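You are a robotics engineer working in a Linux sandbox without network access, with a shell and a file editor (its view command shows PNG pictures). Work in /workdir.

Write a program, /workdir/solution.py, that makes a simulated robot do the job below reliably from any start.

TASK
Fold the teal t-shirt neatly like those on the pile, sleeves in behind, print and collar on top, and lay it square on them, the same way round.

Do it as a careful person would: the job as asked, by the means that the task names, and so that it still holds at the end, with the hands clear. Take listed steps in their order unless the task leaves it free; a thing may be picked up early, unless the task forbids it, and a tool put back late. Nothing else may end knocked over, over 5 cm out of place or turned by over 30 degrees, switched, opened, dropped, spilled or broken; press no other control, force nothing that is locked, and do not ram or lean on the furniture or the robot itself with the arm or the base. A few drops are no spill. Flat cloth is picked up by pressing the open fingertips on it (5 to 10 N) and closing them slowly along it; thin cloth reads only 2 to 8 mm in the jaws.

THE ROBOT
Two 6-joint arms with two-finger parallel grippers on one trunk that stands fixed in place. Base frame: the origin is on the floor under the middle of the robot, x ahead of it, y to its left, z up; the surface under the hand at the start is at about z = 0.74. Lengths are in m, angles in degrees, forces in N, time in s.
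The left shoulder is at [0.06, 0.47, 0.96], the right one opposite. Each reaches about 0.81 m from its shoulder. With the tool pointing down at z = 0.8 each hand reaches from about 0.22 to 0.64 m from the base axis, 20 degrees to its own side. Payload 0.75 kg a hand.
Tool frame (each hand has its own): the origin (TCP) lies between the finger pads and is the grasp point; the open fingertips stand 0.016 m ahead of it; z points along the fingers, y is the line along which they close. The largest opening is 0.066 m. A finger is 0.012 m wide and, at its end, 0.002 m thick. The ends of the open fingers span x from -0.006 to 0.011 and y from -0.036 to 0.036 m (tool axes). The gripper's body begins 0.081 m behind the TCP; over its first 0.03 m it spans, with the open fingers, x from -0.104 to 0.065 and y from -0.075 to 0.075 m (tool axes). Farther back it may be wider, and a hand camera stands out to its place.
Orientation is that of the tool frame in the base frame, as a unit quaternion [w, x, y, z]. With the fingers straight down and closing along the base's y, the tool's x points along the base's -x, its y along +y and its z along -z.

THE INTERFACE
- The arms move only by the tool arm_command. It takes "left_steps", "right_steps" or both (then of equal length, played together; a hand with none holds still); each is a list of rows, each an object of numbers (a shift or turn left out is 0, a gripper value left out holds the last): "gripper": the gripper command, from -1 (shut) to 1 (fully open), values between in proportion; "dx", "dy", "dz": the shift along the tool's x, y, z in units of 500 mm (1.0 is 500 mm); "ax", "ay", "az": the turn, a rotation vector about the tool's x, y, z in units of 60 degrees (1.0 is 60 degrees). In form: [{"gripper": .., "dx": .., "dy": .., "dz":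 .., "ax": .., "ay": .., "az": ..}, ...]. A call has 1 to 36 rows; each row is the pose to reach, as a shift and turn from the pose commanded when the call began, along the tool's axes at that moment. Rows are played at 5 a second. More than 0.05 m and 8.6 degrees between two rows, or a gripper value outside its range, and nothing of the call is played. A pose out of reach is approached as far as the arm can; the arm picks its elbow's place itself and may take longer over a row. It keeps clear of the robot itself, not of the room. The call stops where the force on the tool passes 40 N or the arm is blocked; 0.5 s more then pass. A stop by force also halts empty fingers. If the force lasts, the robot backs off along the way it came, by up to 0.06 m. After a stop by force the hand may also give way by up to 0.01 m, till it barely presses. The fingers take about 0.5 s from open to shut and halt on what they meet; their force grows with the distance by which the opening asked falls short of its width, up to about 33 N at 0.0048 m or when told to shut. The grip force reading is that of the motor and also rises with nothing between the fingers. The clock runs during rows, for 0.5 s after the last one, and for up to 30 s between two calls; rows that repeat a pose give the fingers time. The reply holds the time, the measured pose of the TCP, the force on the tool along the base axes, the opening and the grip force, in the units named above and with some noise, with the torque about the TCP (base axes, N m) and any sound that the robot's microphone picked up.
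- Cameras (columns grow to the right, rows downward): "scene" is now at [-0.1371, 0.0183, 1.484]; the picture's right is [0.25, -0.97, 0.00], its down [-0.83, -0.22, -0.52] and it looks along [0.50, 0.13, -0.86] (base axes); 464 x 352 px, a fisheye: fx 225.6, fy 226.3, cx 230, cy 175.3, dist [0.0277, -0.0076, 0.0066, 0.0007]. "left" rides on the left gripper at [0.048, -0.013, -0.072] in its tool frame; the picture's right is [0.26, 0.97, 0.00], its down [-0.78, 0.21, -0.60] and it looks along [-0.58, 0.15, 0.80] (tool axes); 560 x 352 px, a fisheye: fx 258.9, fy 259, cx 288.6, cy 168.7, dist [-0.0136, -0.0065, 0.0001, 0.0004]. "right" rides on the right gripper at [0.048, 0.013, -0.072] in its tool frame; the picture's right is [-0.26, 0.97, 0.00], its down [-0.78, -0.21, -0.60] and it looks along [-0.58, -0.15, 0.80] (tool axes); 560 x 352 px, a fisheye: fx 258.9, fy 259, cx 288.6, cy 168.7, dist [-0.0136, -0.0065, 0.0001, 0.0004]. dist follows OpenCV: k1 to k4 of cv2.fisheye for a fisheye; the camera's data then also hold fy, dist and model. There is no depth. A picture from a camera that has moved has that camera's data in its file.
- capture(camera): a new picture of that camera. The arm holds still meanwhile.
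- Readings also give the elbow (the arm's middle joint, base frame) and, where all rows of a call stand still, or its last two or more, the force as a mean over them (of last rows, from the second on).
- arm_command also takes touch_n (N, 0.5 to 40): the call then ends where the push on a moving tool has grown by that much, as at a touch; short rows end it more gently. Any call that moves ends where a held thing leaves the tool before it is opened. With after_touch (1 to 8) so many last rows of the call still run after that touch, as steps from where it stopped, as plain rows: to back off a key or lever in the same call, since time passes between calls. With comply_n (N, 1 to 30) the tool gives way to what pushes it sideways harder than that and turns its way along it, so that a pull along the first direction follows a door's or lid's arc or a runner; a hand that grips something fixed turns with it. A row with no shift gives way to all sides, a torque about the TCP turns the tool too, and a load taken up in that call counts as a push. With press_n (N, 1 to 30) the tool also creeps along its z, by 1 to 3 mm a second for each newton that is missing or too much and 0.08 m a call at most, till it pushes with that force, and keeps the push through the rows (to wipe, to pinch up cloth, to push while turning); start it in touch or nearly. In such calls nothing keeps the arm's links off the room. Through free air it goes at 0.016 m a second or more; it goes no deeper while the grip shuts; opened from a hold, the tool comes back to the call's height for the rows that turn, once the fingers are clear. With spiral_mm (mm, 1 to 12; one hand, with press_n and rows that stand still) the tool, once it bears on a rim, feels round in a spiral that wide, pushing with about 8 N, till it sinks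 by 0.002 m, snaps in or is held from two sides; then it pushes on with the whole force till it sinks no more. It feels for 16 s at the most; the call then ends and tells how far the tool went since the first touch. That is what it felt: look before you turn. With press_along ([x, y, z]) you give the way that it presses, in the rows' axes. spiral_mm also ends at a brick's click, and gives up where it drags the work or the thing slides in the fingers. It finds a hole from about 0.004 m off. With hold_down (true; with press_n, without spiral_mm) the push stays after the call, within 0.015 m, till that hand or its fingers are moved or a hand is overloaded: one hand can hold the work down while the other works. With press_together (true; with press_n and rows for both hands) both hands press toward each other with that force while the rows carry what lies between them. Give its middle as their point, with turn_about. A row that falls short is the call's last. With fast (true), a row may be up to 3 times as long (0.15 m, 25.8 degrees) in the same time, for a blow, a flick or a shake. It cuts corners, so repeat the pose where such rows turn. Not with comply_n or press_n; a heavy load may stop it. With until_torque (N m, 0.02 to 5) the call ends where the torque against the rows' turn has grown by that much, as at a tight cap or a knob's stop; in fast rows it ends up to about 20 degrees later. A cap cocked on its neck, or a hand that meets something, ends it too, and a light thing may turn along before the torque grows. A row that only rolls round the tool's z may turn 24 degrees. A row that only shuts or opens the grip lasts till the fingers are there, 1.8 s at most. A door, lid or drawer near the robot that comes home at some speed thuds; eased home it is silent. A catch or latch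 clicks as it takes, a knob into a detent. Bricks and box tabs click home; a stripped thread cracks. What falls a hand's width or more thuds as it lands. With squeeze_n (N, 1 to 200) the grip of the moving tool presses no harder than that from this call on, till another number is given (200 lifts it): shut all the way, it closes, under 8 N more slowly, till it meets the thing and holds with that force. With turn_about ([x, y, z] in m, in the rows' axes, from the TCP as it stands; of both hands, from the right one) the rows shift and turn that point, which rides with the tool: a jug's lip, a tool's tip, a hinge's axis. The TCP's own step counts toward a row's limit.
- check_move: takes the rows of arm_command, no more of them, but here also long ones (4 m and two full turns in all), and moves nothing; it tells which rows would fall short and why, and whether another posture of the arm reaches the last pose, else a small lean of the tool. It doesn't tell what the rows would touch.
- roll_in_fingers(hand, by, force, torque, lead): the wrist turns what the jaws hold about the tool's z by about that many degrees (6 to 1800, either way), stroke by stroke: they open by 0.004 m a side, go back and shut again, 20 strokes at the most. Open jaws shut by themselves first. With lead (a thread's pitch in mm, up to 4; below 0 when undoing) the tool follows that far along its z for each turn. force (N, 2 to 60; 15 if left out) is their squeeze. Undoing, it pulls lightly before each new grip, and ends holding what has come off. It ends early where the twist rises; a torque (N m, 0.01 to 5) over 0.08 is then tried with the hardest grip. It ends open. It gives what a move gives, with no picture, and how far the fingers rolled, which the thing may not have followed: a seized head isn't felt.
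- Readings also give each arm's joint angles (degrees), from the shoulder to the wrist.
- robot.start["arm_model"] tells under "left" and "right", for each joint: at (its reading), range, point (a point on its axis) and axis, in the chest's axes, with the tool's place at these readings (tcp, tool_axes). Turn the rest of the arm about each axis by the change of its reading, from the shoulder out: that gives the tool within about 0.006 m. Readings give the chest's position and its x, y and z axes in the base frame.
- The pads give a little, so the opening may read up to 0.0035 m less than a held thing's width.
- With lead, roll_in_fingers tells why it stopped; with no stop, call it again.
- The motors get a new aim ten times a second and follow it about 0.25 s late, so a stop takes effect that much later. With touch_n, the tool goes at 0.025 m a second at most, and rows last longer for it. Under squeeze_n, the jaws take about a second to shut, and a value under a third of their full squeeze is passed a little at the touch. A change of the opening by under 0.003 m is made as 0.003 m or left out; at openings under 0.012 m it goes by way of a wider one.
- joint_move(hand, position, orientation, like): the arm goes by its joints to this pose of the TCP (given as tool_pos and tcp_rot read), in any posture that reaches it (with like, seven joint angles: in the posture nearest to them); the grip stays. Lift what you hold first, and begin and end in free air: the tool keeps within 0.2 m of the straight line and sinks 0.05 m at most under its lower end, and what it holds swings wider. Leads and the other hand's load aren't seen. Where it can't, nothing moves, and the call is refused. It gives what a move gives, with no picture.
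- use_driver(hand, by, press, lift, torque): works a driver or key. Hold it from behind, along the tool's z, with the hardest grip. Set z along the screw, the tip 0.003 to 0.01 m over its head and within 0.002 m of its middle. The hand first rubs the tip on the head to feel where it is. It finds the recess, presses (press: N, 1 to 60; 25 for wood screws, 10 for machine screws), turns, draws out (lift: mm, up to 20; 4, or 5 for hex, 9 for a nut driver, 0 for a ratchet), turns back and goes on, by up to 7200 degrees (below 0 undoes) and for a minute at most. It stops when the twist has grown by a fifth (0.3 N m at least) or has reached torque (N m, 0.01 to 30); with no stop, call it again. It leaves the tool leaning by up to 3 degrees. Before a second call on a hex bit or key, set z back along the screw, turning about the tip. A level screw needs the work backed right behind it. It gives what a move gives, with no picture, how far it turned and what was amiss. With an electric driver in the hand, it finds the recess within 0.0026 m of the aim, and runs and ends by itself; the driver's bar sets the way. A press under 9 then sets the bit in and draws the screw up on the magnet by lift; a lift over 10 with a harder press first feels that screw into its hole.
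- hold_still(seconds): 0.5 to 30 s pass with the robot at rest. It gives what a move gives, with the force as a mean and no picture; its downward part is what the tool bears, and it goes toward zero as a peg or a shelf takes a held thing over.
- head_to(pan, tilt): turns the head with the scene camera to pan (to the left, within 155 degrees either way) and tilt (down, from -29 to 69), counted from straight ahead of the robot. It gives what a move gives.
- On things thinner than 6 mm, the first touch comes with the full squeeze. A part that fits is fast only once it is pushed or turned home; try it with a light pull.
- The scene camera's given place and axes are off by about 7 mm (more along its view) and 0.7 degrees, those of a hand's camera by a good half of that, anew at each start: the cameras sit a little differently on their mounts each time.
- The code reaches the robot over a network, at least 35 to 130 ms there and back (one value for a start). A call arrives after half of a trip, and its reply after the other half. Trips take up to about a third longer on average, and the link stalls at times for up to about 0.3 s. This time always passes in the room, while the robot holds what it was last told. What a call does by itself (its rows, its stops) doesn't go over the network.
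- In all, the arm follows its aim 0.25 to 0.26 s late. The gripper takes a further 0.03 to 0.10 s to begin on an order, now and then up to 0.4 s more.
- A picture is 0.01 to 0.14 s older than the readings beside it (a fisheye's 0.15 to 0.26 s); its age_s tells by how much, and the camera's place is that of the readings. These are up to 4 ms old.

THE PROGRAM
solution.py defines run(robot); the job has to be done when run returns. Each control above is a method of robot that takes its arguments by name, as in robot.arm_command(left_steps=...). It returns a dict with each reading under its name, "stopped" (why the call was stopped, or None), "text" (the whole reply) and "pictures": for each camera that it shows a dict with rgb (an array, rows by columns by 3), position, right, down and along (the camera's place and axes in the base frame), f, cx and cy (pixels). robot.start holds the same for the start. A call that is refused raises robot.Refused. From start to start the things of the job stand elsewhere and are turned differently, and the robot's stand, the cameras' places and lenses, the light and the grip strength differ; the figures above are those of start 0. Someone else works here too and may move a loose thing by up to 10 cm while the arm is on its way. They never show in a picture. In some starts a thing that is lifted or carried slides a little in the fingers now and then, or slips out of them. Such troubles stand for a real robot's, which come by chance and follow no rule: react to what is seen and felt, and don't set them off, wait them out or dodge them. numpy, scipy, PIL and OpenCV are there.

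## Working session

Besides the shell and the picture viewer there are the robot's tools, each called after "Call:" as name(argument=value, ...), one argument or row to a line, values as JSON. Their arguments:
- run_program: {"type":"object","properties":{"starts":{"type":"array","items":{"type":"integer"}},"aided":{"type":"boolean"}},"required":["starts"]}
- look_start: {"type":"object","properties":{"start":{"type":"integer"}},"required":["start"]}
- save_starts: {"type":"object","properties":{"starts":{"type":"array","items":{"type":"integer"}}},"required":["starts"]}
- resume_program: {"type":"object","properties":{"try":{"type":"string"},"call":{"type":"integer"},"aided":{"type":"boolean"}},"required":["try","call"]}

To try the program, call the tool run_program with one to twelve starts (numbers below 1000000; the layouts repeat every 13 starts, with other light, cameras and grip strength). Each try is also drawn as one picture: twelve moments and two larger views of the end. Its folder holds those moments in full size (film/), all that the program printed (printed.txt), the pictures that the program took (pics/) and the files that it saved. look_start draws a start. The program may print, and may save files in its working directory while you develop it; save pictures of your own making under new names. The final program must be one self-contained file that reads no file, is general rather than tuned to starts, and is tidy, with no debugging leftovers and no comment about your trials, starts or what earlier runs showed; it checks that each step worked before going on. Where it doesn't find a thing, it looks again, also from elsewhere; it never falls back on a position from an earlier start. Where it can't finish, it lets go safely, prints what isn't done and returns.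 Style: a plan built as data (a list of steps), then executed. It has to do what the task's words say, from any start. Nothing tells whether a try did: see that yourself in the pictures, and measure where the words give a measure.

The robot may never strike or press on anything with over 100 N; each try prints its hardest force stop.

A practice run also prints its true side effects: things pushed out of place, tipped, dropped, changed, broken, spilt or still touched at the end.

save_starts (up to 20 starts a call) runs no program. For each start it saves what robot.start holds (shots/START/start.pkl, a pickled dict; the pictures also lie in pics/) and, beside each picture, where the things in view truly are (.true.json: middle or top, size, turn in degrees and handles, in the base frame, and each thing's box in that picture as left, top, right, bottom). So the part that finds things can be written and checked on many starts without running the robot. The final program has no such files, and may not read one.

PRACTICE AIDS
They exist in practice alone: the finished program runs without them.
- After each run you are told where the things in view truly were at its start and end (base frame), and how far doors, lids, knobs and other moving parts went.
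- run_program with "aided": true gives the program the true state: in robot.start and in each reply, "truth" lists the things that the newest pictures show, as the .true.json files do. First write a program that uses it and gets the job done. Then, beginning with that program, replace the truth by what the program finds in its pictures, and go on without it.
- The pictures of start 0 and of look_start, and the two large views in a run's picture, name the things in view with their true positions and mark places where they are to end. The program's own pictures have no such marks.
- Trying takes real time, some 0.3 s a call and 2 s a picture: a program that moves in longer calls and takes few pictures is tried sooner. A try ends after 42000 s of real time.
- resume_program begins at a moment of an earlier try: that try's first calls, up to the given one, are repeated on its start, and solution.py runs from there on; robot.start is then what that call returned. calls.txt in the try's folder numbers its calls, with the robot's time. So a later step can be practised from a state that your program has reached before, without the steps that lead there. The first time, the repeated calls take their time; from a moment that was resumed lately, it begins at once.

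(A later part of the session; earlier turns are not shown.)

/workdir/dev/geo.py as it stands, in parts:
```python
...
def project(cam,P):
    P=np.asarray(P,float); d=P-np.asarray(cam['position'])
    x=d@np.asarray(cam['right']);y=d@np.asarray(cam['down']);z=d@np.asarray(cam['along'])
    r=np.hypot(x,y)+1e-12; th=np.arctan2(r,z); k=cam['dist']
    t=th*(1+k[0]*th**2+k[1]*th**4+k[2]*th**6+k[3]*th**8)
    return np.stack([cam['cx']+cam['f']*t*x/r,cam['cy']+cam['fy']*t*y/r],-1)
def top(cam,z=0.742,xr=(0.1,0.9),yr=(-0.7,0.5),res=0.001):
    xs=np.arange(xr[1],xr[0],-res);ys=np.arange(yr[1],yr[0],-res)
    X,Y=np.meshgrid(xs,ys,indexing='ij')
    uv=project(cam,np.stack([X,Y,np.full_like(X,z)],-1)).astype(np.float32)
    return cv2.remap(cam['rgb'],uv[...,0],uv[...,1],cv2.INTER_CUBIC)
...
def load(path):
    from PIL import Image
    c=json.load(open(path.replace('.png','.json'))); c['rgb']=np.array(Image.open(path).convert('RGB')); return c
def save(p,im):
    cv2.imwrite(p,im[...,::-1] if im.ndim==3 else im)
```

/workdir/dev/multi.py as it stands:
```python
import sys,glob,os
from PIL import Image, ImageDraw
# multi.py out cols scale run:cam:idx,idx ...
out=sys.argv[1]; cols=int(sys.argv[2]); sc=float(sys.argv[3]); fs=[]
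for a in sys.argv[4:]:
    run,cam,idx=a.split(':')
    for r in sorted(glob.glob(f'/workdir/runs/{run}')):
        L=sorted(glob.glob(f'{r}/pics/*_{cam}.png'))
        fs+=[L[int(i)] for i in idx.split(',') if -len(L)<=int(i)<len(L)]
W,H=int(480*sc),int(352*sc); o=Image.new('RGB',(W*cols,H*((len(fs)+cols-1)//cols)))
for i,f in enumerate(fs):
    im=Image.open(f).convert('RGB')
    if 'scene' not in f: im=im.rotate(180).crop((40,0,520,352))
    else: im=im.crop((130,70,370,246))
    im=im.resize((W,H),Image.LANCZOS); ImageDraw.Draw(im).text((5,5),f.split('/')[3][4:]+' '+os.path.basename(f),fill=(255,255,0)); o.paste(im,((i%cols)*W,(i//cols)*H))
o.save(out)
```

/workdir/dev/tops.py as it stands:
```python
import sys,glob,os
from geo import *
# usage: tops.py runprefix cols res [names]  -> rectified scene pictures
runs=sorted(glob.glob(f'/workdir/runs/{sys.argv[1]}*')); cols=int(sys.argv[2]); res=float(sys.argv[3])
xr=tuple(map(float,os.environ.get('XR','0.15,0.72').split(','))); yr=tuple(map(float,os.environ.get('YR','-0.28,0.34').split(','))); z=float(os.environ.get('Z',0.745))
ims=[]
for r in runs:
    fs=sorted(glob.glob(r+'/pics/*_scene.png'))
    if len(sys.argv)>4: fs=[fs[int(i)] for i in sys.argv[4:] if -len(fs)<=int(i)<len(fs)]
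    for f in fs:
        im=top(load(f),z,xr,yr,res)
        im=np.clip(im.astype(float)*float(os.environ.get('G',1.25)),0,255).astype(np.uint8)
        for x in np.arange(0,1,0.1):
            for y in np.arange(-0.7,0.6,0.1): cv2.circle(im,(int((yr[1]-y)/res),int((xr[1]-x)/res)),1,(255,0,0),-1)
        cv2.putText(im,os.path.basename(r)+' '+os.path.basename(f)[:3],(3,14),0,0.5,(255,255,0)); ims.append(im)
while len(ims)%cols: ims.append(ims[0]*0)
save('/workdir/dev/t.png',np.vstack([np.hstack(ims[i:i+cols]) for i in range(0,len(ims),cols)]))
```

Call:
run_program(
  starts=[0,1,2,3,4,5,6,7,8,9,10,12],
  aided=true,
)

```text
start 0: the program ran to its end; ended at 70 s after 40 calls; force stops 0; side effects: sample tee is still touched; picture: runs/008_start0/film.png
truly, at the start (base frame, m): teal t-shirt middle [0.423, 0.035, 0.742], its own corners (two of the hem, then the upper outer ends) [[0.192, 0.142, 0.742], [0.252, -0.153, 0.742], [0.567, -0.171, 0.743], [0.476, 0.281, 0.743]], the middle of its top edge [0.599, 0.071, 0.742], 100% lying open; folded teal t-shirt middle [0.344, -0.401, 0.791], turned -78.0 degrees; folded teal t-shirt middle [0.343, -0.392, 0.77], turned -76.0 degrees; folded teal t-shirt middle [0.34, -0.399, 0.75], turned -79.0 degrees
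truly, at the end (base frame, m): teal t-shirt middle [0.32, 0.018, 0.753], its own corners (two of the hem, then the upper outer ends) [[0.279, 0.063, 0.741], [0.281, -0.028, 0.741], [0.372, 0.069, 0.746], [0.361, 0.051, 0.751]], the middle of its top edge [0.45, 0.015, 0.742], 33% lying open; folded teal t-shirt middle [0.343, -0.392, 0.77], turned -76.0 degrees; folded teal t-shirt middle [0.344, -0.401, 0.791], turned -78.0 degrees; folded teal t-shirt middle [0.34, -0.399, 0.75], turned -79.0 degrees
stop 68  far as the arm can', "row 6 (row 6: the arm would meet the robot's body; short by 0.012 m and 0.0 degrees)")]
ABORT reach, approached as far as the arm can', "row 1 (row 1: the arm would meet the robot's body; short by 0.021 m and 1.0 degrees)")]

start 1: the program ran to its end; ended at 66 s after 40 calls; force stops 0; side effects: sample tee is still touched; picture: runs/008_start1/film.png
truly, at the start (base frame, m): teal t-shirt middle [0.453, 0.061, 0.742], its own corners (two of the hem, then the upper outer ends) [[0.244, 0.206, 0.742], [0.252, -0.095, 0.742], [0.56, -0.166, 0.743], [0.547, 0.294, 0.743]], the middle of its top edge [0.633, 0.066, 0.742], 100% lying open; folded teal t-shirt middle [0.348, -0.386, 0.791], turned -84.0 degrees; folded teal t-shirt middle [0.348, -0.378, 0.77], turned -83.0 degrees; folded teal t-shirt middle [0.344, -0.385, 0.75], turned -86.0 degrees
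truly, at the end (base frame, m): teal t-shirt middle [0.333, -0.002, 0.753], its own corners (two of the hem, then the upper outer ends) [[0.314, 0.039, 0.741], [0.306, -0.031, 0.741], [0.384, 0.033, 0.753], [0.391, 0.03, 0.753]], the middle of its top edge [0.455, -0.009, 0.742], 34% lying open; folded teal t-shirt middle [0.348, -0.378, 0.77], turned -83.0 degrees; folded teal t-shirt middle [0.344, -0.385, 0.75], turned -86.0 degrees; folded teal t-shirt middle [0.348, -0.386, 0.791], turned -84.0 degrees
stop 65  far as the arm can', "row 6 (row 6: the arm would meet the robot's body; short by 0.008 m and 0.0 degrees)")]
ABORT reach, approached as far as the arm can', "row 1 (row 1: the arm would meet the robot's body; short by 0.018 m and 1.0 degrees)")]

start 2: the program ran to its end; ended at 101 s after 72 calls; force stops 0; side effects: none; picture: runs/008_start2/film.png
truly, at the start (base frame, m): teal t-shirt middle [0.423, 0.016, 0.742], its own corners (two of the hem, then the upper outer ends) [[0.241, 0.195, 0.742], [0.198, -0.103, 0.742], [0.49, -0.226, 0.743], [0.556, 0.23, 0.743]], the middle of its top edge [0.601, -0.01, 0.742], 100% lying open; folded teal t-shirt middle [0.357, -0.362, 0.791], turned -79.0 degrees; folded teal t-shirt middle [0.357, -0.353, 0.77], turned -77.0 degrees; folded teal t-shirt middle [0.353, -0.361, 0.75], turned -80.0 degrees
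truly, at the end (base frame, m): teal t-shirt middle [0.324, -0.36, 0.81], its own corners (two of the hem, then the upper outer ends) [[0.368, -0.278, 0.8], [0.39, -0.387, 0.81], [0.364, -0.309, 0.814], [0.373, -0.362, 0.807]], the middle of its top edge [0.441, -0.348, 0.802], 33% lying open; folded teal t-shirt middle [0.342, -0.38, 0.791], turned -79.0 degrees; folded teal t-shirt middle [0.357, -0.353, 0.77], turned -77.0 degrees; folded teal t-shirt middle [0.353, -0.361, 0.75], turned -80.0 degrees

start 3: the program ran to its end; ended at 99 s after 72 calls; force stops 0; side effects: none; picture: runs/008_start3/film.png
truly, at the start (base frame, m): teal t-shirt middle [0.474, -0.041, 0.742], its own corners (two of the hem, then the upper outer ends) [[0.274, 0.117, 0.742], [0.263, -0.184, 0.742], [0.566, -0.275, 0.743], [0.583, 0.185, 0.743]], the middle of its top edge [0.654, -0.048, 0.742], 100% lying open; folded teal t-shirt middle [0.453, -0.484, 0.791], turned -112.0 degrees; folded teal t-shirt middle [0.453, -0.48, 0.77], turned -111.0 degrees; folded teal t-shirt middle [0.445, -0.484, 0.75], turned -114.0 degrees
truly, at the end (base frame, m): teal t-shirt middle [0.451, -0.444, 0.804], its own corners (two of the hem, then the upper outer ends) [[0.551, -0.407, 0.757], [0.511, -0.522, 0.802], [0.502, -0.453, 0.814], [0.524, -0.445, 0.807]], the middle of its top edge [0.535, -0.478, 0.802], 31% lying open; folded teal t-shirt middle [0.431, -0.493, 0.791], turned -113.0 degrees; folded teal t-shirt middle [0.452, -0.48, 0.77], turned -111.0 degrees; folded teal t-shirt middle [0.445, -0.484, 0.75], turned -114.0 degrees

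start 4: the program ran to its end; ended at 66 s after 40 calls; force stops 0; side effects: sample tee is still touched; picture: runs/008_start4/film.png
truly, at the start (base frame, m): teal t-shirt middle [0.495, -0.087, 0.742], its own corners (two of the hem, then the upper outer ends) [[0.26, 0.011, 0.742], [0.332, -0.282, 0.742], [0.648, -0.286, 0.743], [0.538, 0.161, 0.743]], the middle of its top edge [0.67, -0.044, 0.742], 100% lying open; folded teal t-shirt middle [0.367, -0.467, 0.791], turned -102.0 degrees; folded teal t-shirt middle [0.368, -0.462, 0.77], turned -101.0 degrees; folded teal t-shirt middle [0.36, -0.467, 0.75], turned -104.0 degrees
truly, at the end (base frame, m): teal t-shirt middle [0.327, 0.015, 0.754], its own corners (two of the hem, then the upper outer ends) [[0.323, 0.041, 0.741], [0.316, -0.01, 0.741], [0.379, 0.057, 0.751], [0.377, 0.074, 0.761]], the middle of its top edge [0.446, -0.002, 0.742], 31% lying open; folded teal t-shirt middle [0.368, -0.462, 0.77], turned -101.0 degrees; folded teal t-shirt middle [0.36, -0.467, 0.75], turned -104.0 degrees; folded teal t-shirt middle [0.367, -0.467, 0.791], turned -102.0 degrees
stop 65  far as the arm can', "row 6 (row 6: the arm would meet the robot's body; short by 0.005 m and 0.0 degrees)")]
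ABORT reach, approached as far as the arm can', "row 1 (row 1: the arm would meet the robot's body; short by 0.008 m and 1.0 degrees)")]

start 5: the program ran to its end; ended at 105 s after 72 calls; force stops 0; side effects: none; picture: runs/008_start5/film.png
truly, at the start (base frame, m): teal t-shirt middle [0.484, 0.015, 0.742], its own corners (two of the hem, then the upper outer ends) [[0.344, 0.227, 0.742], [0.24, -0.056, 0.743], [0.5, -0.236, 0.743], [0.658, 0.197, 0.743]], the middle of its top edge [0.654, -0.047, 0.742], 100% lying open; folded teal t-shirt middle [0.38, -0.409, 0.791], turned -60.0 degrees; folded teal t-shirt middle [0.376, -0.408, 0.77], turned -59.0 degrees; folded teal t-shirt middle [0.375, -0.414, 0.75], turned -61.0 degrees
truly, at the end (base frame, m): teal t-shirt middle [0.348, -0.417, 0.81], its own corners (two of the hem, then the upper outer ends) [[0.365, -0.311, 0.791], [0.436, -0.409, 0.81], [0.362, -0.372, 0.813], [0.372, -0.356, 0.82]], the middle of its top edge [0.455, -0.392, 0.802], 33% lying open; folded teal t-shirt middle [0.373, -0.434, 0.791], turned -59.0 degrees; folded teal t-shirt middle [0.376, -0.408, 0.77], turned -59.0 degrees; folded teal t-shirt middle [0.375, -0.414, 0.75], turned -61.0 degrees

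start 6: the program ran to its end; ended at 65 s after 40 calls; force stops 0; side effects: sample tee is still touched; picture: runs/008_start6/film.png
truly, at the start (base frame, m): teal t-shirt middle [0.426, -0.061, 0.742], its own corners (two of the hem, then the upper outer ends) [[0.225, 0.095, 0.742], [0.216, -0.206, 0.742], [0.52, -0.294, 0.743], [0.534, 0.166, 0.743]], the middle of its top edge [0.606, -0.067, 0.742], 100% lying open; folded teal t-shirt middle [0.365, -0.437, 0.791], turned -110.0 degrees; folded teal t-shirt middle [0.365, -0.433, 0.77], turned -109.0 degrees; folded teal t-shirt middle [0.357, -0.437, 0.75], turned -111.0 degrees
truly, at the end (base frame, m): teal t-shirt middle [0.317, 0.025, 0.753], its own corners (two of the hem, then the upper outer ends) [[0.274, 0.052, 0.741], [0.281, -0.027, 0.741], [0.359, 0.073, 0.745], [0.366, 0.013, 0.741]], the middle of its top edge [0.437, 0.021, 0.742], 33% lying open; folded teal t-shirt middle [0.365, -0.433, 0.77], turned -109.0 degrees; folded teal t-shirt middle [0.357, -0.437, 0.75], turned -111.0 degrees; folded teal t-shirt middle [0.365, -0.437, 0.791], turned -110.0 degrees
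stop 64  far as the arm can', "row 6 (row 6: the arm would meet the robot's body; short by 0.013 m and 0.0 degrees)")]
ABORT reach, approached as far as the arm can', "row 1 (row 1: the arm would meet the robot's body; short by 0.022 m and 1.0 degrees)")]

start 7: the program ran to its end; ended at 65 s after 40 calls; force stops 0; side effects: sample tee is still touched; picture: runs/008_start7/film.png
truly, at the start (base frame, m): teal t-shirt middle [0.441, -0.047, 0.742], its own corners (two of the hem, then the upper outer ends) [[0.215, 0.069, 0.742], [0.262, -0.228, 0.742], [0.577, -0.259, 0.743], [0.504, 0.196, 0.743]], the middle of its top edge [0.619, -0.019, 0.742], 100% lying open; folded teal t-shirt middle [0.346, -0.446, 0.791], turned -72.0 degrees; folded teal t-shirt middle [0.344, -0.437, 0.77], turned -71.0 degrees; folded teal t-shirt middle [0.341, -0.445, 0.75], turned -73.0 degrees
truly, at the end (base frame, m): teal t-shirt middle [0.319, 0.015, 0.753], its own corners (two of the hem, then the upper outer ends) [[0.258, 0.057, 0.741], [0.235, -0.008, 0.741], [0.362, 0.061, 0.745], [0.374, -0.011, 0.741]], the middle of its top edge [0.449, 0.019, 0.742], 32% lying open; folded teal t-shirt middle [0.344, -0.437, 0.77], turned -71.0 degrees; folded teal t-shirt middle [0.346, -0.446, 0.791], turned -72.0 degrees; folded teal t-shirt middle [0.341, -0.445, 0.75], turned -73.0 degrees
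stop 63  far as the arm can', "row 5 (row 5: the arm would meet the robot's body; short by 0.004 m and 0.0 degrees)")]
ABORT reach, approached as far as the arm can', "row 1 (row 1: the arm would meet the robot's body; short by 0.016 m and 1.0 degrees)")]

start 8: the program ran to its end; ended at 98 s after 71 calls; force stops 0; side effects: none; picture: runs/008_start8/film.png
truly, at the start (base frame, m): teal t-shirt middle [0.433, -0.077, 0.742], its own corners (two of the hem, then the upper outer ends) [[0.211, 0.048, 0.742], [0.247, -0.251, 0.742], [0.561, -0.293, 0.743], [0.505, 0.164, 0.743]], the middle of its top edge [0.612, -0.055, 0.742], 100% lying open; folded teal t-shirt middle [0.363, -0.419, 0.791], turned -71.0 degrees; folded teal t-shirt middle [0.361, -0.41, 0.77], turned -70.0 degrees; folded teal t-shirt middle [0.358, -0.418, 0.75], turned -72.0 degrees
truly, at the end (base frame, m): teal t-shirt middle [0.361, -0.42, 0.811], its own corners (two of the hem, then the upper outer ends) [[0.408, -0.356, 0.809], [0.437, -0.441, 0.808], [0.406, -0.377, 0.82], [0.418, -0.367, 0.815]], the middle of its top edge [0.463, -0.431, 0.784], 32% lying open; folded teal t-shirt middle [0.338, -0.429, 0.791], turned -70.0 degrees; folded teal t-shirt middle [0.361, -0.41, 0.77], turned -70.0 degrees; folded teal t-shirt middle [0.358, -0.418, 0.75], turned -72.0 degrees

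start 9: the program ran to its end; ended at 62 s after 40 calls; force stops 0; side effects: sample tee is still touched; picture: runs/008_start9/film.png
truly, at the start (base frame, m): teal t-shirt middle [0.433, -0.076, 0.742], its own corners (two of the hem, then the upper outer ends) [[0.212, 0.051, 0.742], [0.246, -0.249, 0.742], [0.559, -0.293, 0.743], [0.507, 0.165, 0.743]], the middle of its top edge [0.612, -0.055, 0.742], 100% lying open; folded teal t-shirt middle [0.321, -0.411, 0.791], turned -86.0 degrees; folded teal t-shirt middle [0.321, -0.403, 0.77], turned -84.0 degrees; folded teal t-shirt middle [0.316, -0.411, 0.75], turned -87.0 degrees
truly, at the end (base frame, m): teal t-shirt middle [0.325, 0.019, 0.753], its own corners (two of the hem, then the upper outer ends) [[0.316, 0.063, 0.741], [0.314, -0.009, 0.741], [0.376, 0.065, 0.746], [0.375, 0.039, 0.752]], the middle of its top edge [0.444, 0.009, 0.742], 32% lying open; folded teal t-shirt middle [0.321, -0.403, 0.77], turned -84.0 degrees; folded teal t-shirt middle [0.321, -0.411, 0.791], turned -86.0 degrees; folded teal t-shirt middle [0.316, -0.411, 0.75], turned -87.0 degrees
stop 61  far as the arm can', "row 6 (row 6: the arm would meet the robot's body; short by 0.004 m and 0.0 degrees)")]
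ABORT reach, approached as far as the arm can', "row 1 (row 1: the arm would meet the robot's body; short by 0.013 m and 1.0 degrees)")]

start 10: the program ran to its end; ended at 104 s after 72 calls; force stops 0; side effects: sample pile is still touched; picture: runs/008_start10/film.png
truly, at the start (base frame, m): teal t-shirt middle [0.428, 0.04, 0.742], its own corners (two of the hem, then the upper outer ends) [[0.189, 0.127, 0.742], [0.275, -0.162, 0.742], [0.591, -0.152, 0.743], [0.46, 0.29, 0.743]], the middle of its top edge [0.601, 0.092, 0.742], 100% lying open; folded teal t-shirt middle [0.351, -0.337, 0.791], turned -114.0 degrees; folded teal t-shirt middle [0.35, -0.333, 0.77], turned -113.0 degrees; folded teal t-shirt middle [0.342, -0.337, 0.75], turned -116.0 degrees
truly, at the end (base frame, m): teal t-shirt middle [0.323, -0.303, 0.801], its own corners (two of the hem, then the upper outer ends) [[0.394, -0.242, 0.777], [0.375, -0.349, 0.806], [0.381, -0.274, 0.802], [0.384, -0.267, 0.8]], the middle of its top edge [0.428, -0.35, 0.782], 33% lying open; folded teal t-shirt middle [0.28, -0.378, 0.791], turned -103.0 degrees; folded teal t-shirt middle [0.35, -0.334, 0.77], turned -113.0 degrees

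start 12: the program ran to its end; ended at 101 s after 71 calls; force stops 0; side effects: none; picture: runs/008_start12/film.png
truly, at the start (base frame, m): teal t-shirt middle [0.401, 0.07, 0.742], its own corners (two of the hem, then the upper outer ends) [[0.198, 0.224, 0.742], [0.194, -0.077, 0.742], [0.498, -0.162, 0.743], [0.505, 0.298, 0.743]], the middle of its top edge [0.581, 0.067, 0.742], 100% lying open; folded teal t-shirt middle [0.337, -0.327, 0.791], turned -72.0 degrees; folded teal t-shirt middle [0.335, -0.318, 0.77], turned -71.0 degrees; folded teal t-shirt middle [0.332, -0.326, 0.75], turned -73.0 degrees
truly, at the end (base frame, m): teal t-shirt middle [0.333, -0.325, 0.811], its own corners (two of the hem, then the upper outer ends) [[0.392, -0.267, 0.808], [0.403, -0.355, 0.809], [0.372, -0.278, 0.814], [0.394, -0.333, 0.808]], the middle of its top edge [0.436, -0.345, 0.784], 31% lying open; folded teal t-shirt middle [0.315, -0.335, 0.791], turned -72.0 degrees; folded teal t-shirt middle [0.335, -0.318, 0.77], turned -71.0 degrees; folded teal t-shirt middle [0.332, -0.326, 0.75], turned -73.0 degrees
```

```bash
cd /workdir/dev; for k in 2 3 5 8 10 12; do echo == $k; grep -E '^TOP|^variant' ../runs/008_start$k/log.txt | sed 's/, 0.791\]//; s/TOP \[//' | tr '\n' ';'; echo; grep TRUTH ../runs/008_start$k/log.txt | sed -n '8p' | cut -c7-200; done; mkdir -p ../runs/x; for k in 0 1 4 6 7 9; do mv ../runs/008_start$k ../runs/x/; done; RES=0.0013 python3 fin.py 008 6 right:-1; cp t.png t2.png; RES=0.0013 python3 fin.py 008 6 scene:-1; cp t.png t3.png; XR=0.2,0.52 YR=-0.15,0.17 python3 tops.py 008_start 6 0.0013 9; cp t.png t4.png;  python3 multi.py t5.png 6 0.515 008_start*:right:1 008_start*:scene:8 008_start*:left:2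; cat > cat.py <<'E'
import sys
from PIL import Image
I=[Image.open(f) for f in sys.argv[1:]]; o=Image.new('RGB',(max(i.width for i in I),sum(i.height for i in I))); y=0
for i in I: o.paste(i,(0,y)); y+=i.height
o.save('t.png')
E
python3 cat.py t2.png t3.png t4.png t5.png; for k in 0 1 4 6 7 9; do mv ../runs/x/008_start$k ../runs/; done
```

```text
== 2
variant 2 (0.12, 0.04, 0.29, 0.063, 0.1, 0.06, 0.015, 42);0.357, -0.362 11.0;0.357, -0.362 11.0;0.357, -0.362 11.0;0.357, -0.362 11.0;0.343, -0.38 11.0;0.343, -0.38 11.0;0.342, -0.38 11.0;0.342, -0.38 11.0;
[[0.324, 0.062, 0.741], [0.323, -0.015, 0.741], [0.389, 0.063, 0.746], [0.369, -0.007, 0.741]] [0.451, 0.012, 0.742] top 0.777 open 0.33
== 3
variant 3 (0.14, 0.05, 0.27, 0.063, 0.085, 0.05, 0.015, 42);0.453, -0.484 -22.0;0.453, -0.484 -22.0;0.453, -0.484 -22.0;0.44, -0.49 -22.0;0.431, -0.493 -23.0;0.431, -0.493 -23.0;0.431, -0.493 -23.0;0.431, -0.493 -23.0;
[[0.384, 0.048, 0.741], [0.411, -0.065, 0.741], [0.437, 0.024, 0.741], [0.418, 0.012, 0.741]] [0.478, 0.026, 0.742] top 0.779 open 0.34
== 5
variant 5 (0.12, 0.04, 0.29, 0.07, 0.075, 0.066, 0.025, 42);0.38, -0.409 30.0;0.38, -0.409 30.0;0.38, -0.409 30.0;0.373, -0.434 31.0;0.373, -0.434 31.0;0.373, -0.434 31.0;0.373, -0.434 31.0;0.373, -0.434 31.0;
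[[0.323, 0.037, 0.741], [0.319, -0.039, 0.741], [0.385, 0.053, 0.755], [0.389, 0.042, 0.754]] [0.454, -0.001, 0.742] top 0.777 open 0.32
== 8
variant 8 (0.12, 0.04, 0.29, 0.058, 0.08, 0.05, 0.005, 0);0.363, -0.419 19.0;0.362, -0.419 19.0;0.36, -0.42 19.0;0.338, -0.429 20.0;0.338, -0.429 20.0;0.338, -0.429 20.0;0.338, -0.429 20.0;0.338, -0.429 20.0;
[[0.348, 0.071, 0.741], [0.335, -0.017, 0.741], [0.391, 0.059, 0.755], [0.397, 0.051, 0.753]] [0.46, 0.007, 0.742] top 0.774 open 0.33
== 10
variant 10 (0.14, 0.05, 0.29, 0.07, 0.07, 0.05, 0.015, 42);0.351, -0.337 -24.0;0.351, -0.337 -24.0;0.347, -0.339 -24.0;0.29, -0.371 -15.0;0.28, -0.378 -13.0;0.28, -0.378 -13.0;0.28, -0.378 -13.0;0.28, -0.378 -13.0;
[[0.405, 0.076, 0.745], [0.405, -0.039, 0.745], [0.4, 0.059, 0.759], [0.401, 0.052, 0.756]] [0.474, 0.016, 0.742] top 0.775 open 0.33
== 12
variant 12 (0.1, 0.04, 0.3, 0.063, 0.095, 0.05, 0.005, 0);0.337, -0.327 18.0;0.337, -0.327 18.0;0.337, -0.327 18.0;0.315, -0.335 18.0;0.315, -0.335 18.0;0.315, -0.335 18.0;0.315, -0.335 18.0;0.315, -0.335 18.0;
[[0.323, 0.049, 0.741], [0.304, -0.024, 0.741], [0.371, 0.068, 0.745], [0.372, -0.002, 0.741]] [0.45, 0.012, 0.742] top 0.778 open 0.32
```

View /workdir/dev/t.png

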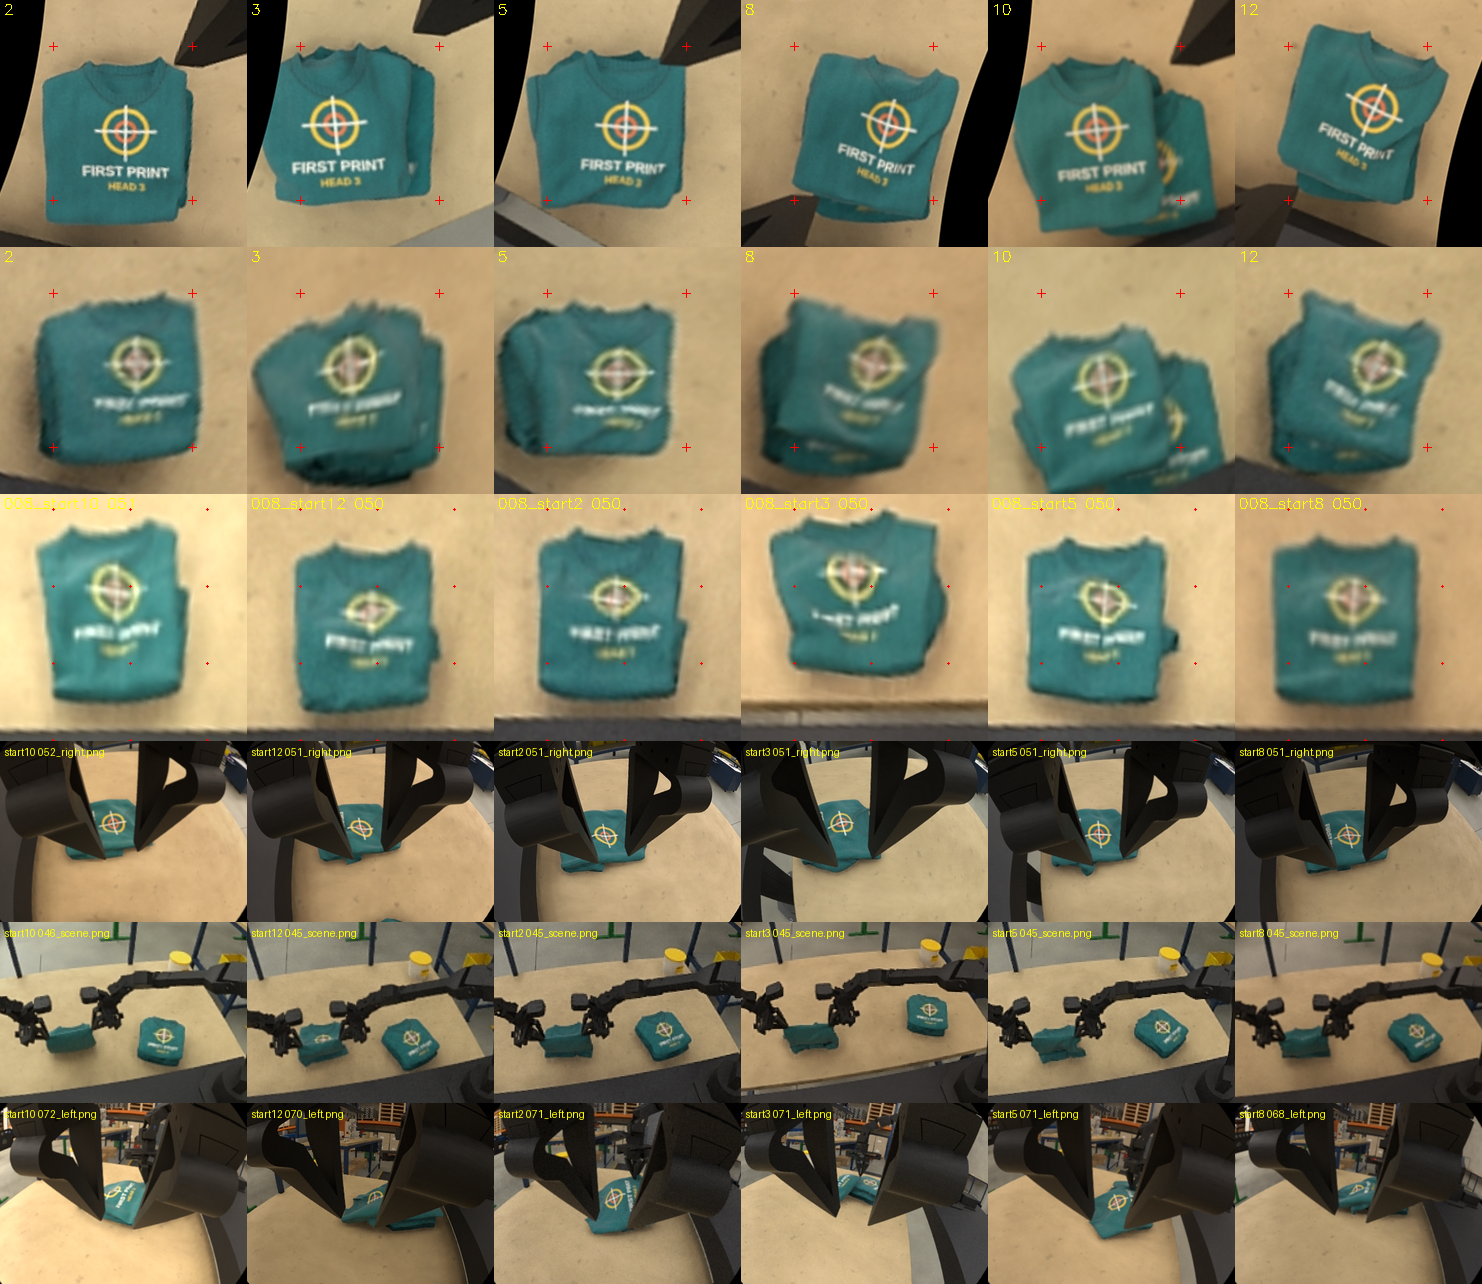

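```bash
cd /workdir
cd dev; python3 - <<'E'
from geo import *
from PIL import Image
ims=[]
for k in (0,1,5):
  row=[]
  for c in ('scene','left','right'):
    cam=load(f'/workdir/shots/{k}/pics/000_{c}.png'); im=top(cam,0.745,(0.15,0.8),(-0.55,0.35),0.0018)
    T=json.load(open(f'/workdir/shots/{k}/pics/000_scene.true.json'))['things'][0]
    for p in T['own_corners']+[T['neck']]: cv2.drawMarker(im,(int((0.35-p[1])/0.0018),int((0.8-p[0])/0.0018)),(255,0,0),cv2.MARKER_CROSS,8)
    row.append(im)
  ims.append(np.hstack(row))
save('t.png',np.vstack(ims))
E
```

```text
(no output)
```

View /workdir/dev/t.png

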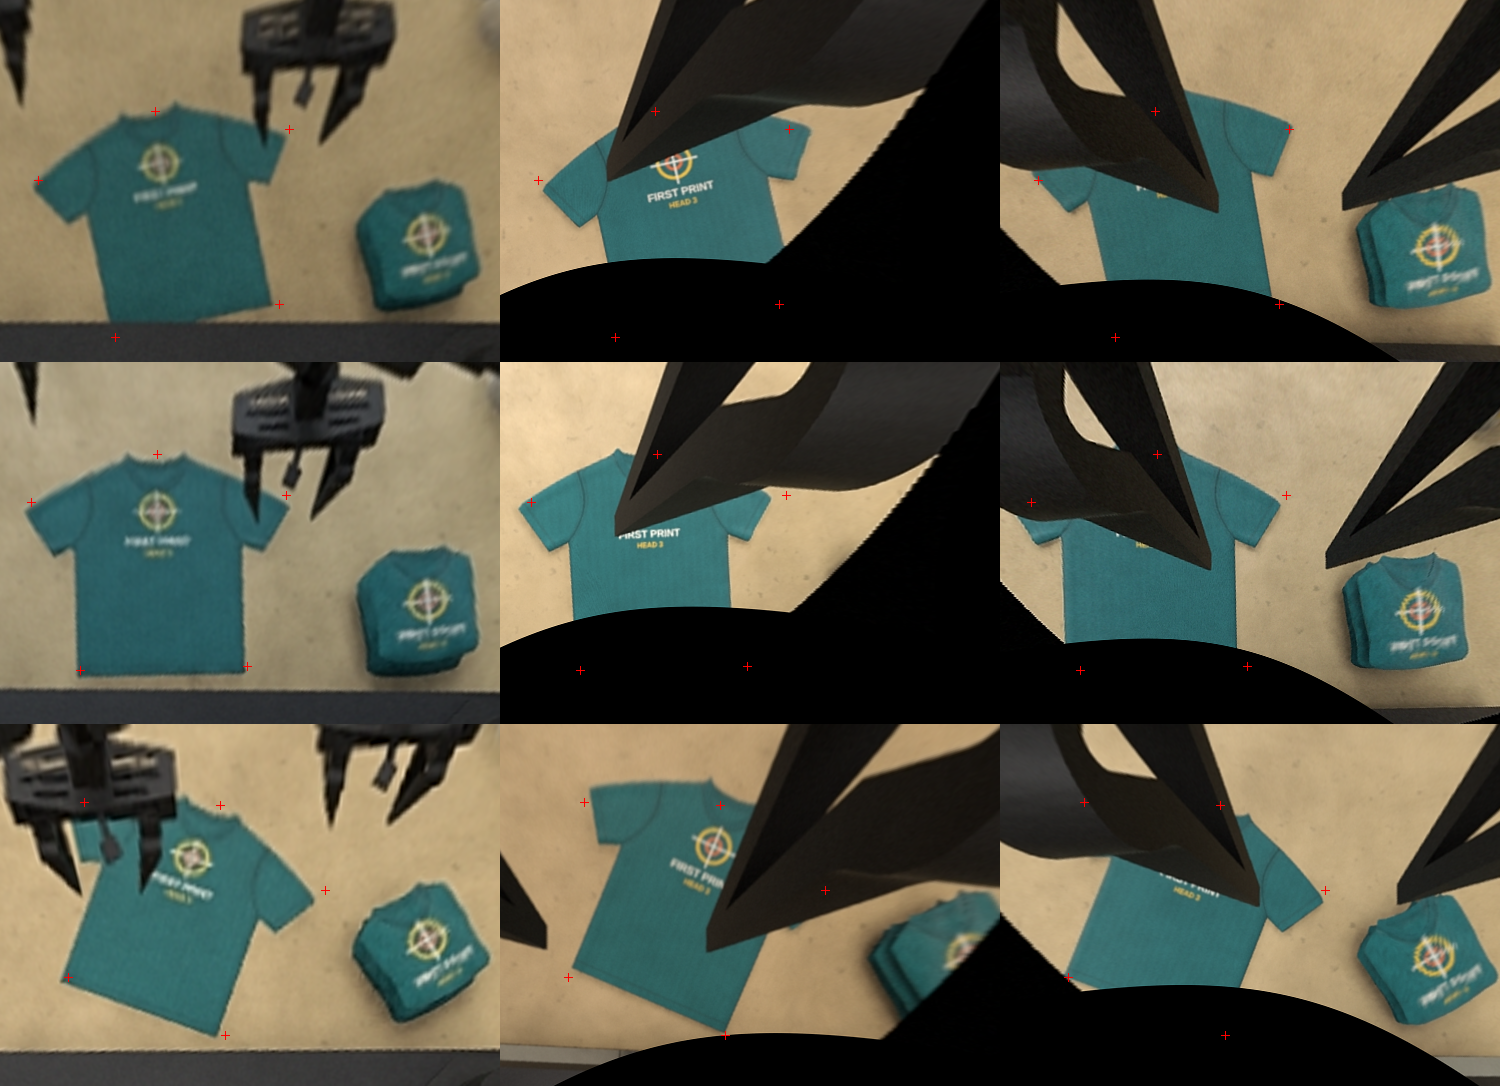

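```bash
cd /workdir; grep -E '^(press|shut|top|down) ' runs/007_start0/log.txt | sed -n '21,28p' | cut -c1-190; for r in runs/007_* runs/008_*; do echo -n "$(basename $r) "; grep -E '^(shut|top|down|half|laid) ' $r/log.txt | sed -E 's/^(.).* (l|r)(eft|ight) .*w=([0-9.]+) .*/\1\2 \4/' | awk '{printf "%s%.0f ",($1~/^s/&&($1=="sl"||p!="sl")?"|":""),$2*10000; p=$1}'; echo; done; sed -n '1,12p' runs/008_start2/calls.txt | cut -c1-200
```

```text
press t=56.0 left p=[0.4005 0.0752 0.7632] err=[ 5.5 -4.2 12.7] rerr=[-0.8 -1.3 -0.1] F=[-1.6, 1.8, 9.3] T=[0.06, -0.03, 0.0] w=0.0396 g=0.0
press t=56.0 right p=[ 0.4613 -0.0449  0.7541] err=[-4.2  3.3  3.6] rerr=[-0.1  0.2  0.2] F=[-14.0, -10.8, 6.2] T=[-0.12, 0.06, 0.0] w=0.0396 g=0.1
shut t=61.6 left p=[0.4035 0.0766 0.7622] err=[ 8.5 -2.8 11.7] rerr=[-0.9 -1.3  0.2] F=[-1.4, 2.2, 6.7] T=[0.02, -0.16, 0.15] w=0.0015 g=1.0
shut t=61.6 right p=[ 0.4627 -0.0445  0.7535] err=[-2.8  3.7  3. ] rerr=[0.2 0.1 0.4] F=[-10.8, -6.9, 4.5] T=[-0.04, -0.08, -0.13] w=0.0019 g=33.3
top t=64.6 left p=[ 0.2457 -0.1009  0.9757] err=[ 0.4  1.9 -2.6] rerr=[ 0.6 -0.6 -0.3] F=[-4.0, 12.6, -2.0] T=[-0.09, -0.03, -0.05] w=0.0 g=25.2
top t=64.6 right p=[ 0.3125 -0.2279  0.9758] err=[ 1.6  3.4 -2.5] rerr=[0.7 0.1 0.5] F=[9.4, 5.0, -0.1] T=[0.15, -0.12, -0.01] w=0.0019 g=33.0
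down t=67.9 left p=[ 0.437  -0.0017  0.7707] err=[-3.1  1.7  0.2] rerr=[ 0.7  0.1 -0.4] F=[-8.2, 6.6, 4.8] T=[0.07, 0.15, -0.05] w=0.0 g=25.4
down t=67.9 right p=[ 0.505  -0.132   0.7715] err=[-0.7 -0.2  1. ] rerr=[ 0.2  0.5 -0.1] F=[-17.5, -8.5, 3.5] T=[0.01, -0.09, -0.01] w=0.0019 g=32.9
007_start0 |41 37 37 37 37 37 |41 0 41 0 41 0 |15 19 0 19 0 19 |44 396 44 396 44 
007_start1 |42 36 40 36 40 36 |38 48 38 42 36 42 |62 72 60 68 60 70 |74 400 64 400 66 
007_start10 |39 33 39 33 39 33 |39 36 39 36 39 36 |57 48 54 45 54 45 |33 405 33 405 30 
007_start12 |42 40 38 38 38 38 |40 32 38 32 36 30 |49 63 46 63 46 63 |53 397 51 397 51 
007_start2 |37 37 37 37 37 37 |41 37 41 34 41 34 |61 71 51 68 51 68 |71 401 61 401 61 
007_start3 |39 51 35 39 39 43 |47 43 43 39 43 39 |43 62 39 47 39 47 |35 402 35 402 35 
007_start4 |38 43 37 42 37 42 |32 34 30 34 30 32 |66 46 66 45 66 46 |46 403 45 403 45 
007_start5 |34 37 34 34 34 37 |31 40 31 40 28 40 |65 43 62 40 62 40 |40 403 37 403 37 
007_start6 |34 31 34 31 34 31 |34 34 34 31 31 31 |52 44 49 42 49 42 |60 398 60 398 60 
007_start7 |35 30 32 30 32 30 |37 35 35 32 35 32 |32 70 32 67 32 67 |30 395 27 395 30 
007_start8 |38 34 36 34 36 34 |39 45 38 43 38 42 |46 42 43 42 43 42 |52 398 50 398 50 
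007_start9 |44 37 43 36 43 36 |58 51 53 48 49 46 |77 70 73 70 75 71 |82 405 71 405 48 
008_start0 |41 41 41 41 41 41 |37 33 37 30 37 30 |48 30 48 30 48 30 
008_start1 |42 36 40 36 40 36 |32 38 30 36 30 36 |50 72 50 68 48 68 
008_start10 |42 33 39 33 39 33 |36 33 36 30 36 30 |66 45 63 42 63 42 |39 243 24 243 24 
008_start12 |42 34 42 34 42 34 |36 36 34 36 34 36 |34 32 32 32 32 32 |76 241 63 241 65 
008_start2 |41 37 37 34 37 34 |41 34 37 34 37 34 |71 68 68 68 68 68 |44 238 41 238 41 
008_start3 |39 51 39 43 39 43 |43 43 39 39 39 39 |35 35 35 35 35 35 |16 246 16 246 16 
008_start4 |38 38 37 37 37 37 |40 34 38 34 38 34 |38 29 37 29 37 29 
008_start5 |31 37 31 34 31 34 |37 47 37 43 37 43 |43 40 43 40 43 40 |47 242 40 242 43 
008_start6 |36 39 34 39 34 39 |36 39 34 39 34 39 |42 39 42 39 42 39 
008_start7 |30 32 30 32 30 32 |35 43 35 40 35 40 |45 45 45 43 45 43 
008_start8 |42 35 41 35 41 35 |38 29 36 29 36 29 |64 48 64 48 64 48 |35 244 34 244 34 
008_start9 |34 37 34 37 34 37 |37 37 36 36 36 36 |53 56 53 54 53 56 
1 1.4 s head_to
2 1.4 s capture
3 3.2 s arm_command
4 4.2 s arm_command
5 7.8 s arm_command
6 8.8 s arm_command
7 10.6 s arm_command
8 12.7 s arm_command
9 12.8 s capture
10 14.2 s arm_command
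11 15.3 s arm_command
12 20.8 s arm_command
```

```bash
cd /workdir; grep -E '^(press|shut|top|fit|TRUTH)' runs/007_start0/log.txt | sed -n '14,22p' | cut -c1-190; echo; grep -h -E '^press' runs/008_start*/log.txt | sed -E 's/.* (left|right) p=\[ *([0-9.-]+) +([0-9.-]+) +([0-9.]+) *\] err=\[ *([0-9.-]+) +([0-9.-]+) +([0-9.-]+) *\].*F=\[.*, (.*)\] T.*/\1 \2 \3 \4 \5 \6 \7 \8/' | awk '{k=$1" "sprintf("%.1f %.1f",$2,$3); n[k]++; z[k]+=$4; zz[k]+=$4*$4; ex[k]+=$5; ey[k]+=$6; f[k]+=$8; if(!(k in mn)||$8<mn[k])mn[k]=$8; if($8>mx[k])mx[k]=$8} END{for(k in n) if(n[k]>3) printf "%s n=%d z=%.4f sd=%.4f ex=%.1f ey=%.1f F=%.1f (%.1f..%.1f)\n",k,n[k],z[k]/n[k],sqrt(zz[k]/n[k]-(z[k]/n[k])^2),ex[k]/n[k],ey[k]/n[k],f[k]/n[k],mn[k],mx[k]}' | sort
```

```text
fit [ 0.393 -0.173] 91.5 res [2. 2. 3.]
press t=30.6 left p=[0.471  0.1582 0.7586] err=[2.8 2.3 9.6] rerr=[-0.1 -0.2 -0.1] F=[-8.2, 8.0, 10.9] T=[0.11, 0.35, -0.13] w=0.04 g=0.7
press t=30.6 right p=[ 0.4756 -0.1316  0.7578] err=[-2.9  5.1  8.8] rerr=[0.5 0.2 0.4] F=[-12.4, -8.8, 9.1] T=[-0.15, -0.03, -0.11] w=0.0392 g=0.0
shut t=36.2 left p=[0.4727 0.1542 0.7585] err=[ 4.5 -1.7  9.5] rerr=[-0.6 -0.9 -0.1] F=[2.3, -0.8, 10.4] T=[0.22, 0.11, -0.05] w=0.0041 g=7.5
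shut t=36.2 right p=[ 0.4787 -0.1317  0.7569] err=[0.2 5.  7.9] rerr=[ 0.8 -0.2  0.2] F=[-7.1, -5.2, 6.3] T=[0.0, -0.11, -0.06] w=0.0 g=25.4
top t=38.6 left p=[0.3377 0.1628 0.9172] err=[ 4.8  3.1 -6.3] rerr=[0.4 0.1 0. ] F=[10.6, -8.1, -2.4] T=[-0.06, -0.19, -0.09] w=0.0041 g=6.3
top t=38.6 right p=[ 0.3449 -0.1392  0.9169] err=[ 4.   0.  -6.6] rerr=[-0.2  0.1  0.2] F=[11.9, 10.0, -1.3] T=[0.04, -0.12, 0.09] w=0.0 g=25.7
TRUTH [[0.374, -0.143, 0.742], [0.538, 0.001, 0.742], [0.391, 0.177, 0.745], [0.472, 0.129, 0.741]] [0.448, 0.214, 0.742] top 0.772 open 0.47
press t=47.6 left p=[0.4126 0.1304 0.7637] err=[ 5.6 -0.7 12.7] rerr=[-0.2 -0.6  0.1] F=[-7.4, 8.4, 16.0] T=[0.2, 0.26, -0.09] w=0.0396 g=0.0

left 0.4 0.1 n=13 z=0.7618 sd=0.0017 ex=1.7 ey=-2.1 F=12.0 (6.7..16.3)
left 0.4 0.2 n=13 z=0.7581 sd=0.0012 ex=1.3 ey=-1.3 F=11.9 (9.4..15.1)
left 0.5 0.1 n=18 z=0.7607 sd=0.0043 ex=1.5 ey=-2.0 F=9.2 (5.1..13.2)
left 0.5 0.2 n=14 z=0.7584 sd=0.0009 ex=1.9 ey=-0.3 F=10.2 (7.4..13.9)
right 0.4 -0.1 n=14 z=0.7588 sd=0.0010 ex=4.6 ey=0.1 F=11.6 (5.7..14.4)
right 0.4 0.0 n=6 z=0.7635 sd=0.0013 ex=5.6 ey=-0.3 F=10.1 (8.9..11.4)
right 0.5 -0.1 n=34 z=0.7604 sd=0.0023 ex=2.8 ey=2.1 F=9.8 (4.2..14.0)
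```

```bash
cd /workdir/dev; python3 - <<'E'
from geo import *
# flat shirt outline and print from hand pictures, pile from above
import glob
ims=[]
T=json.load(open('/workdir/shots/1/pics/000_scene.true.json'))['things'][0]
cam=load('/workdir/shots/1/pics/000_scene.png')
c=np.array(T['own_corners'])[:,:2]; o=(c[0]+c[1])/2+[-0.007,0.003]; u=np.array(T['neck'][:2])-(c[0]+c[1])/2; u/=np.linalg.norm(u); v=np.array([-u[1],u[0]])
res=0.0008; U=np.arange(0.42,-0.02,-res); V=np.arange(0.26,-0.26,-res)
P=o+U[:,None,None]*u+V[None,:,None]*v; P=np.concatenate([P,np.full(P.shape[:2]+(1,),0.744)],-1)
uv=project(cam,P).astype(np.float32); im=cv2.remap(cam['rgb'],uv[...,0],uv[...,1],cv2.INTER_CUBIC)
H=[(0,0.1505),(0.228,0.15),(0.222,0.187),(0.306,0.23),(0.358,0.12),(0.378,0.07),(0.395,0.05),(0.385,0.03)]
pl=np.array(H+[(a,-b) for a,b in H[::-1]]); cv2.polylines(im,[np.int32(np.c_[(0.26-pl[:,1])/res,(0.42-pl[:,0])/res])],True,(255,0,0))
S=[cv2.resize(load(f'/workdir/shots/{k}/pics/000_scene.png')['rgb'],(174,132),interpolation=cv2.INTER_AREA) for k in range(20)]
m=np.vstack([np.hstack(S[i:i+5]) for i in range(0,20,5)])
o=np.zeros((550,650+870,3),np.uint8); o[:im.shape[0],:650]=im[:550,:650]; o[:528,650:]=m; save('t.png',o)
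E
```

```text
(no output)
```

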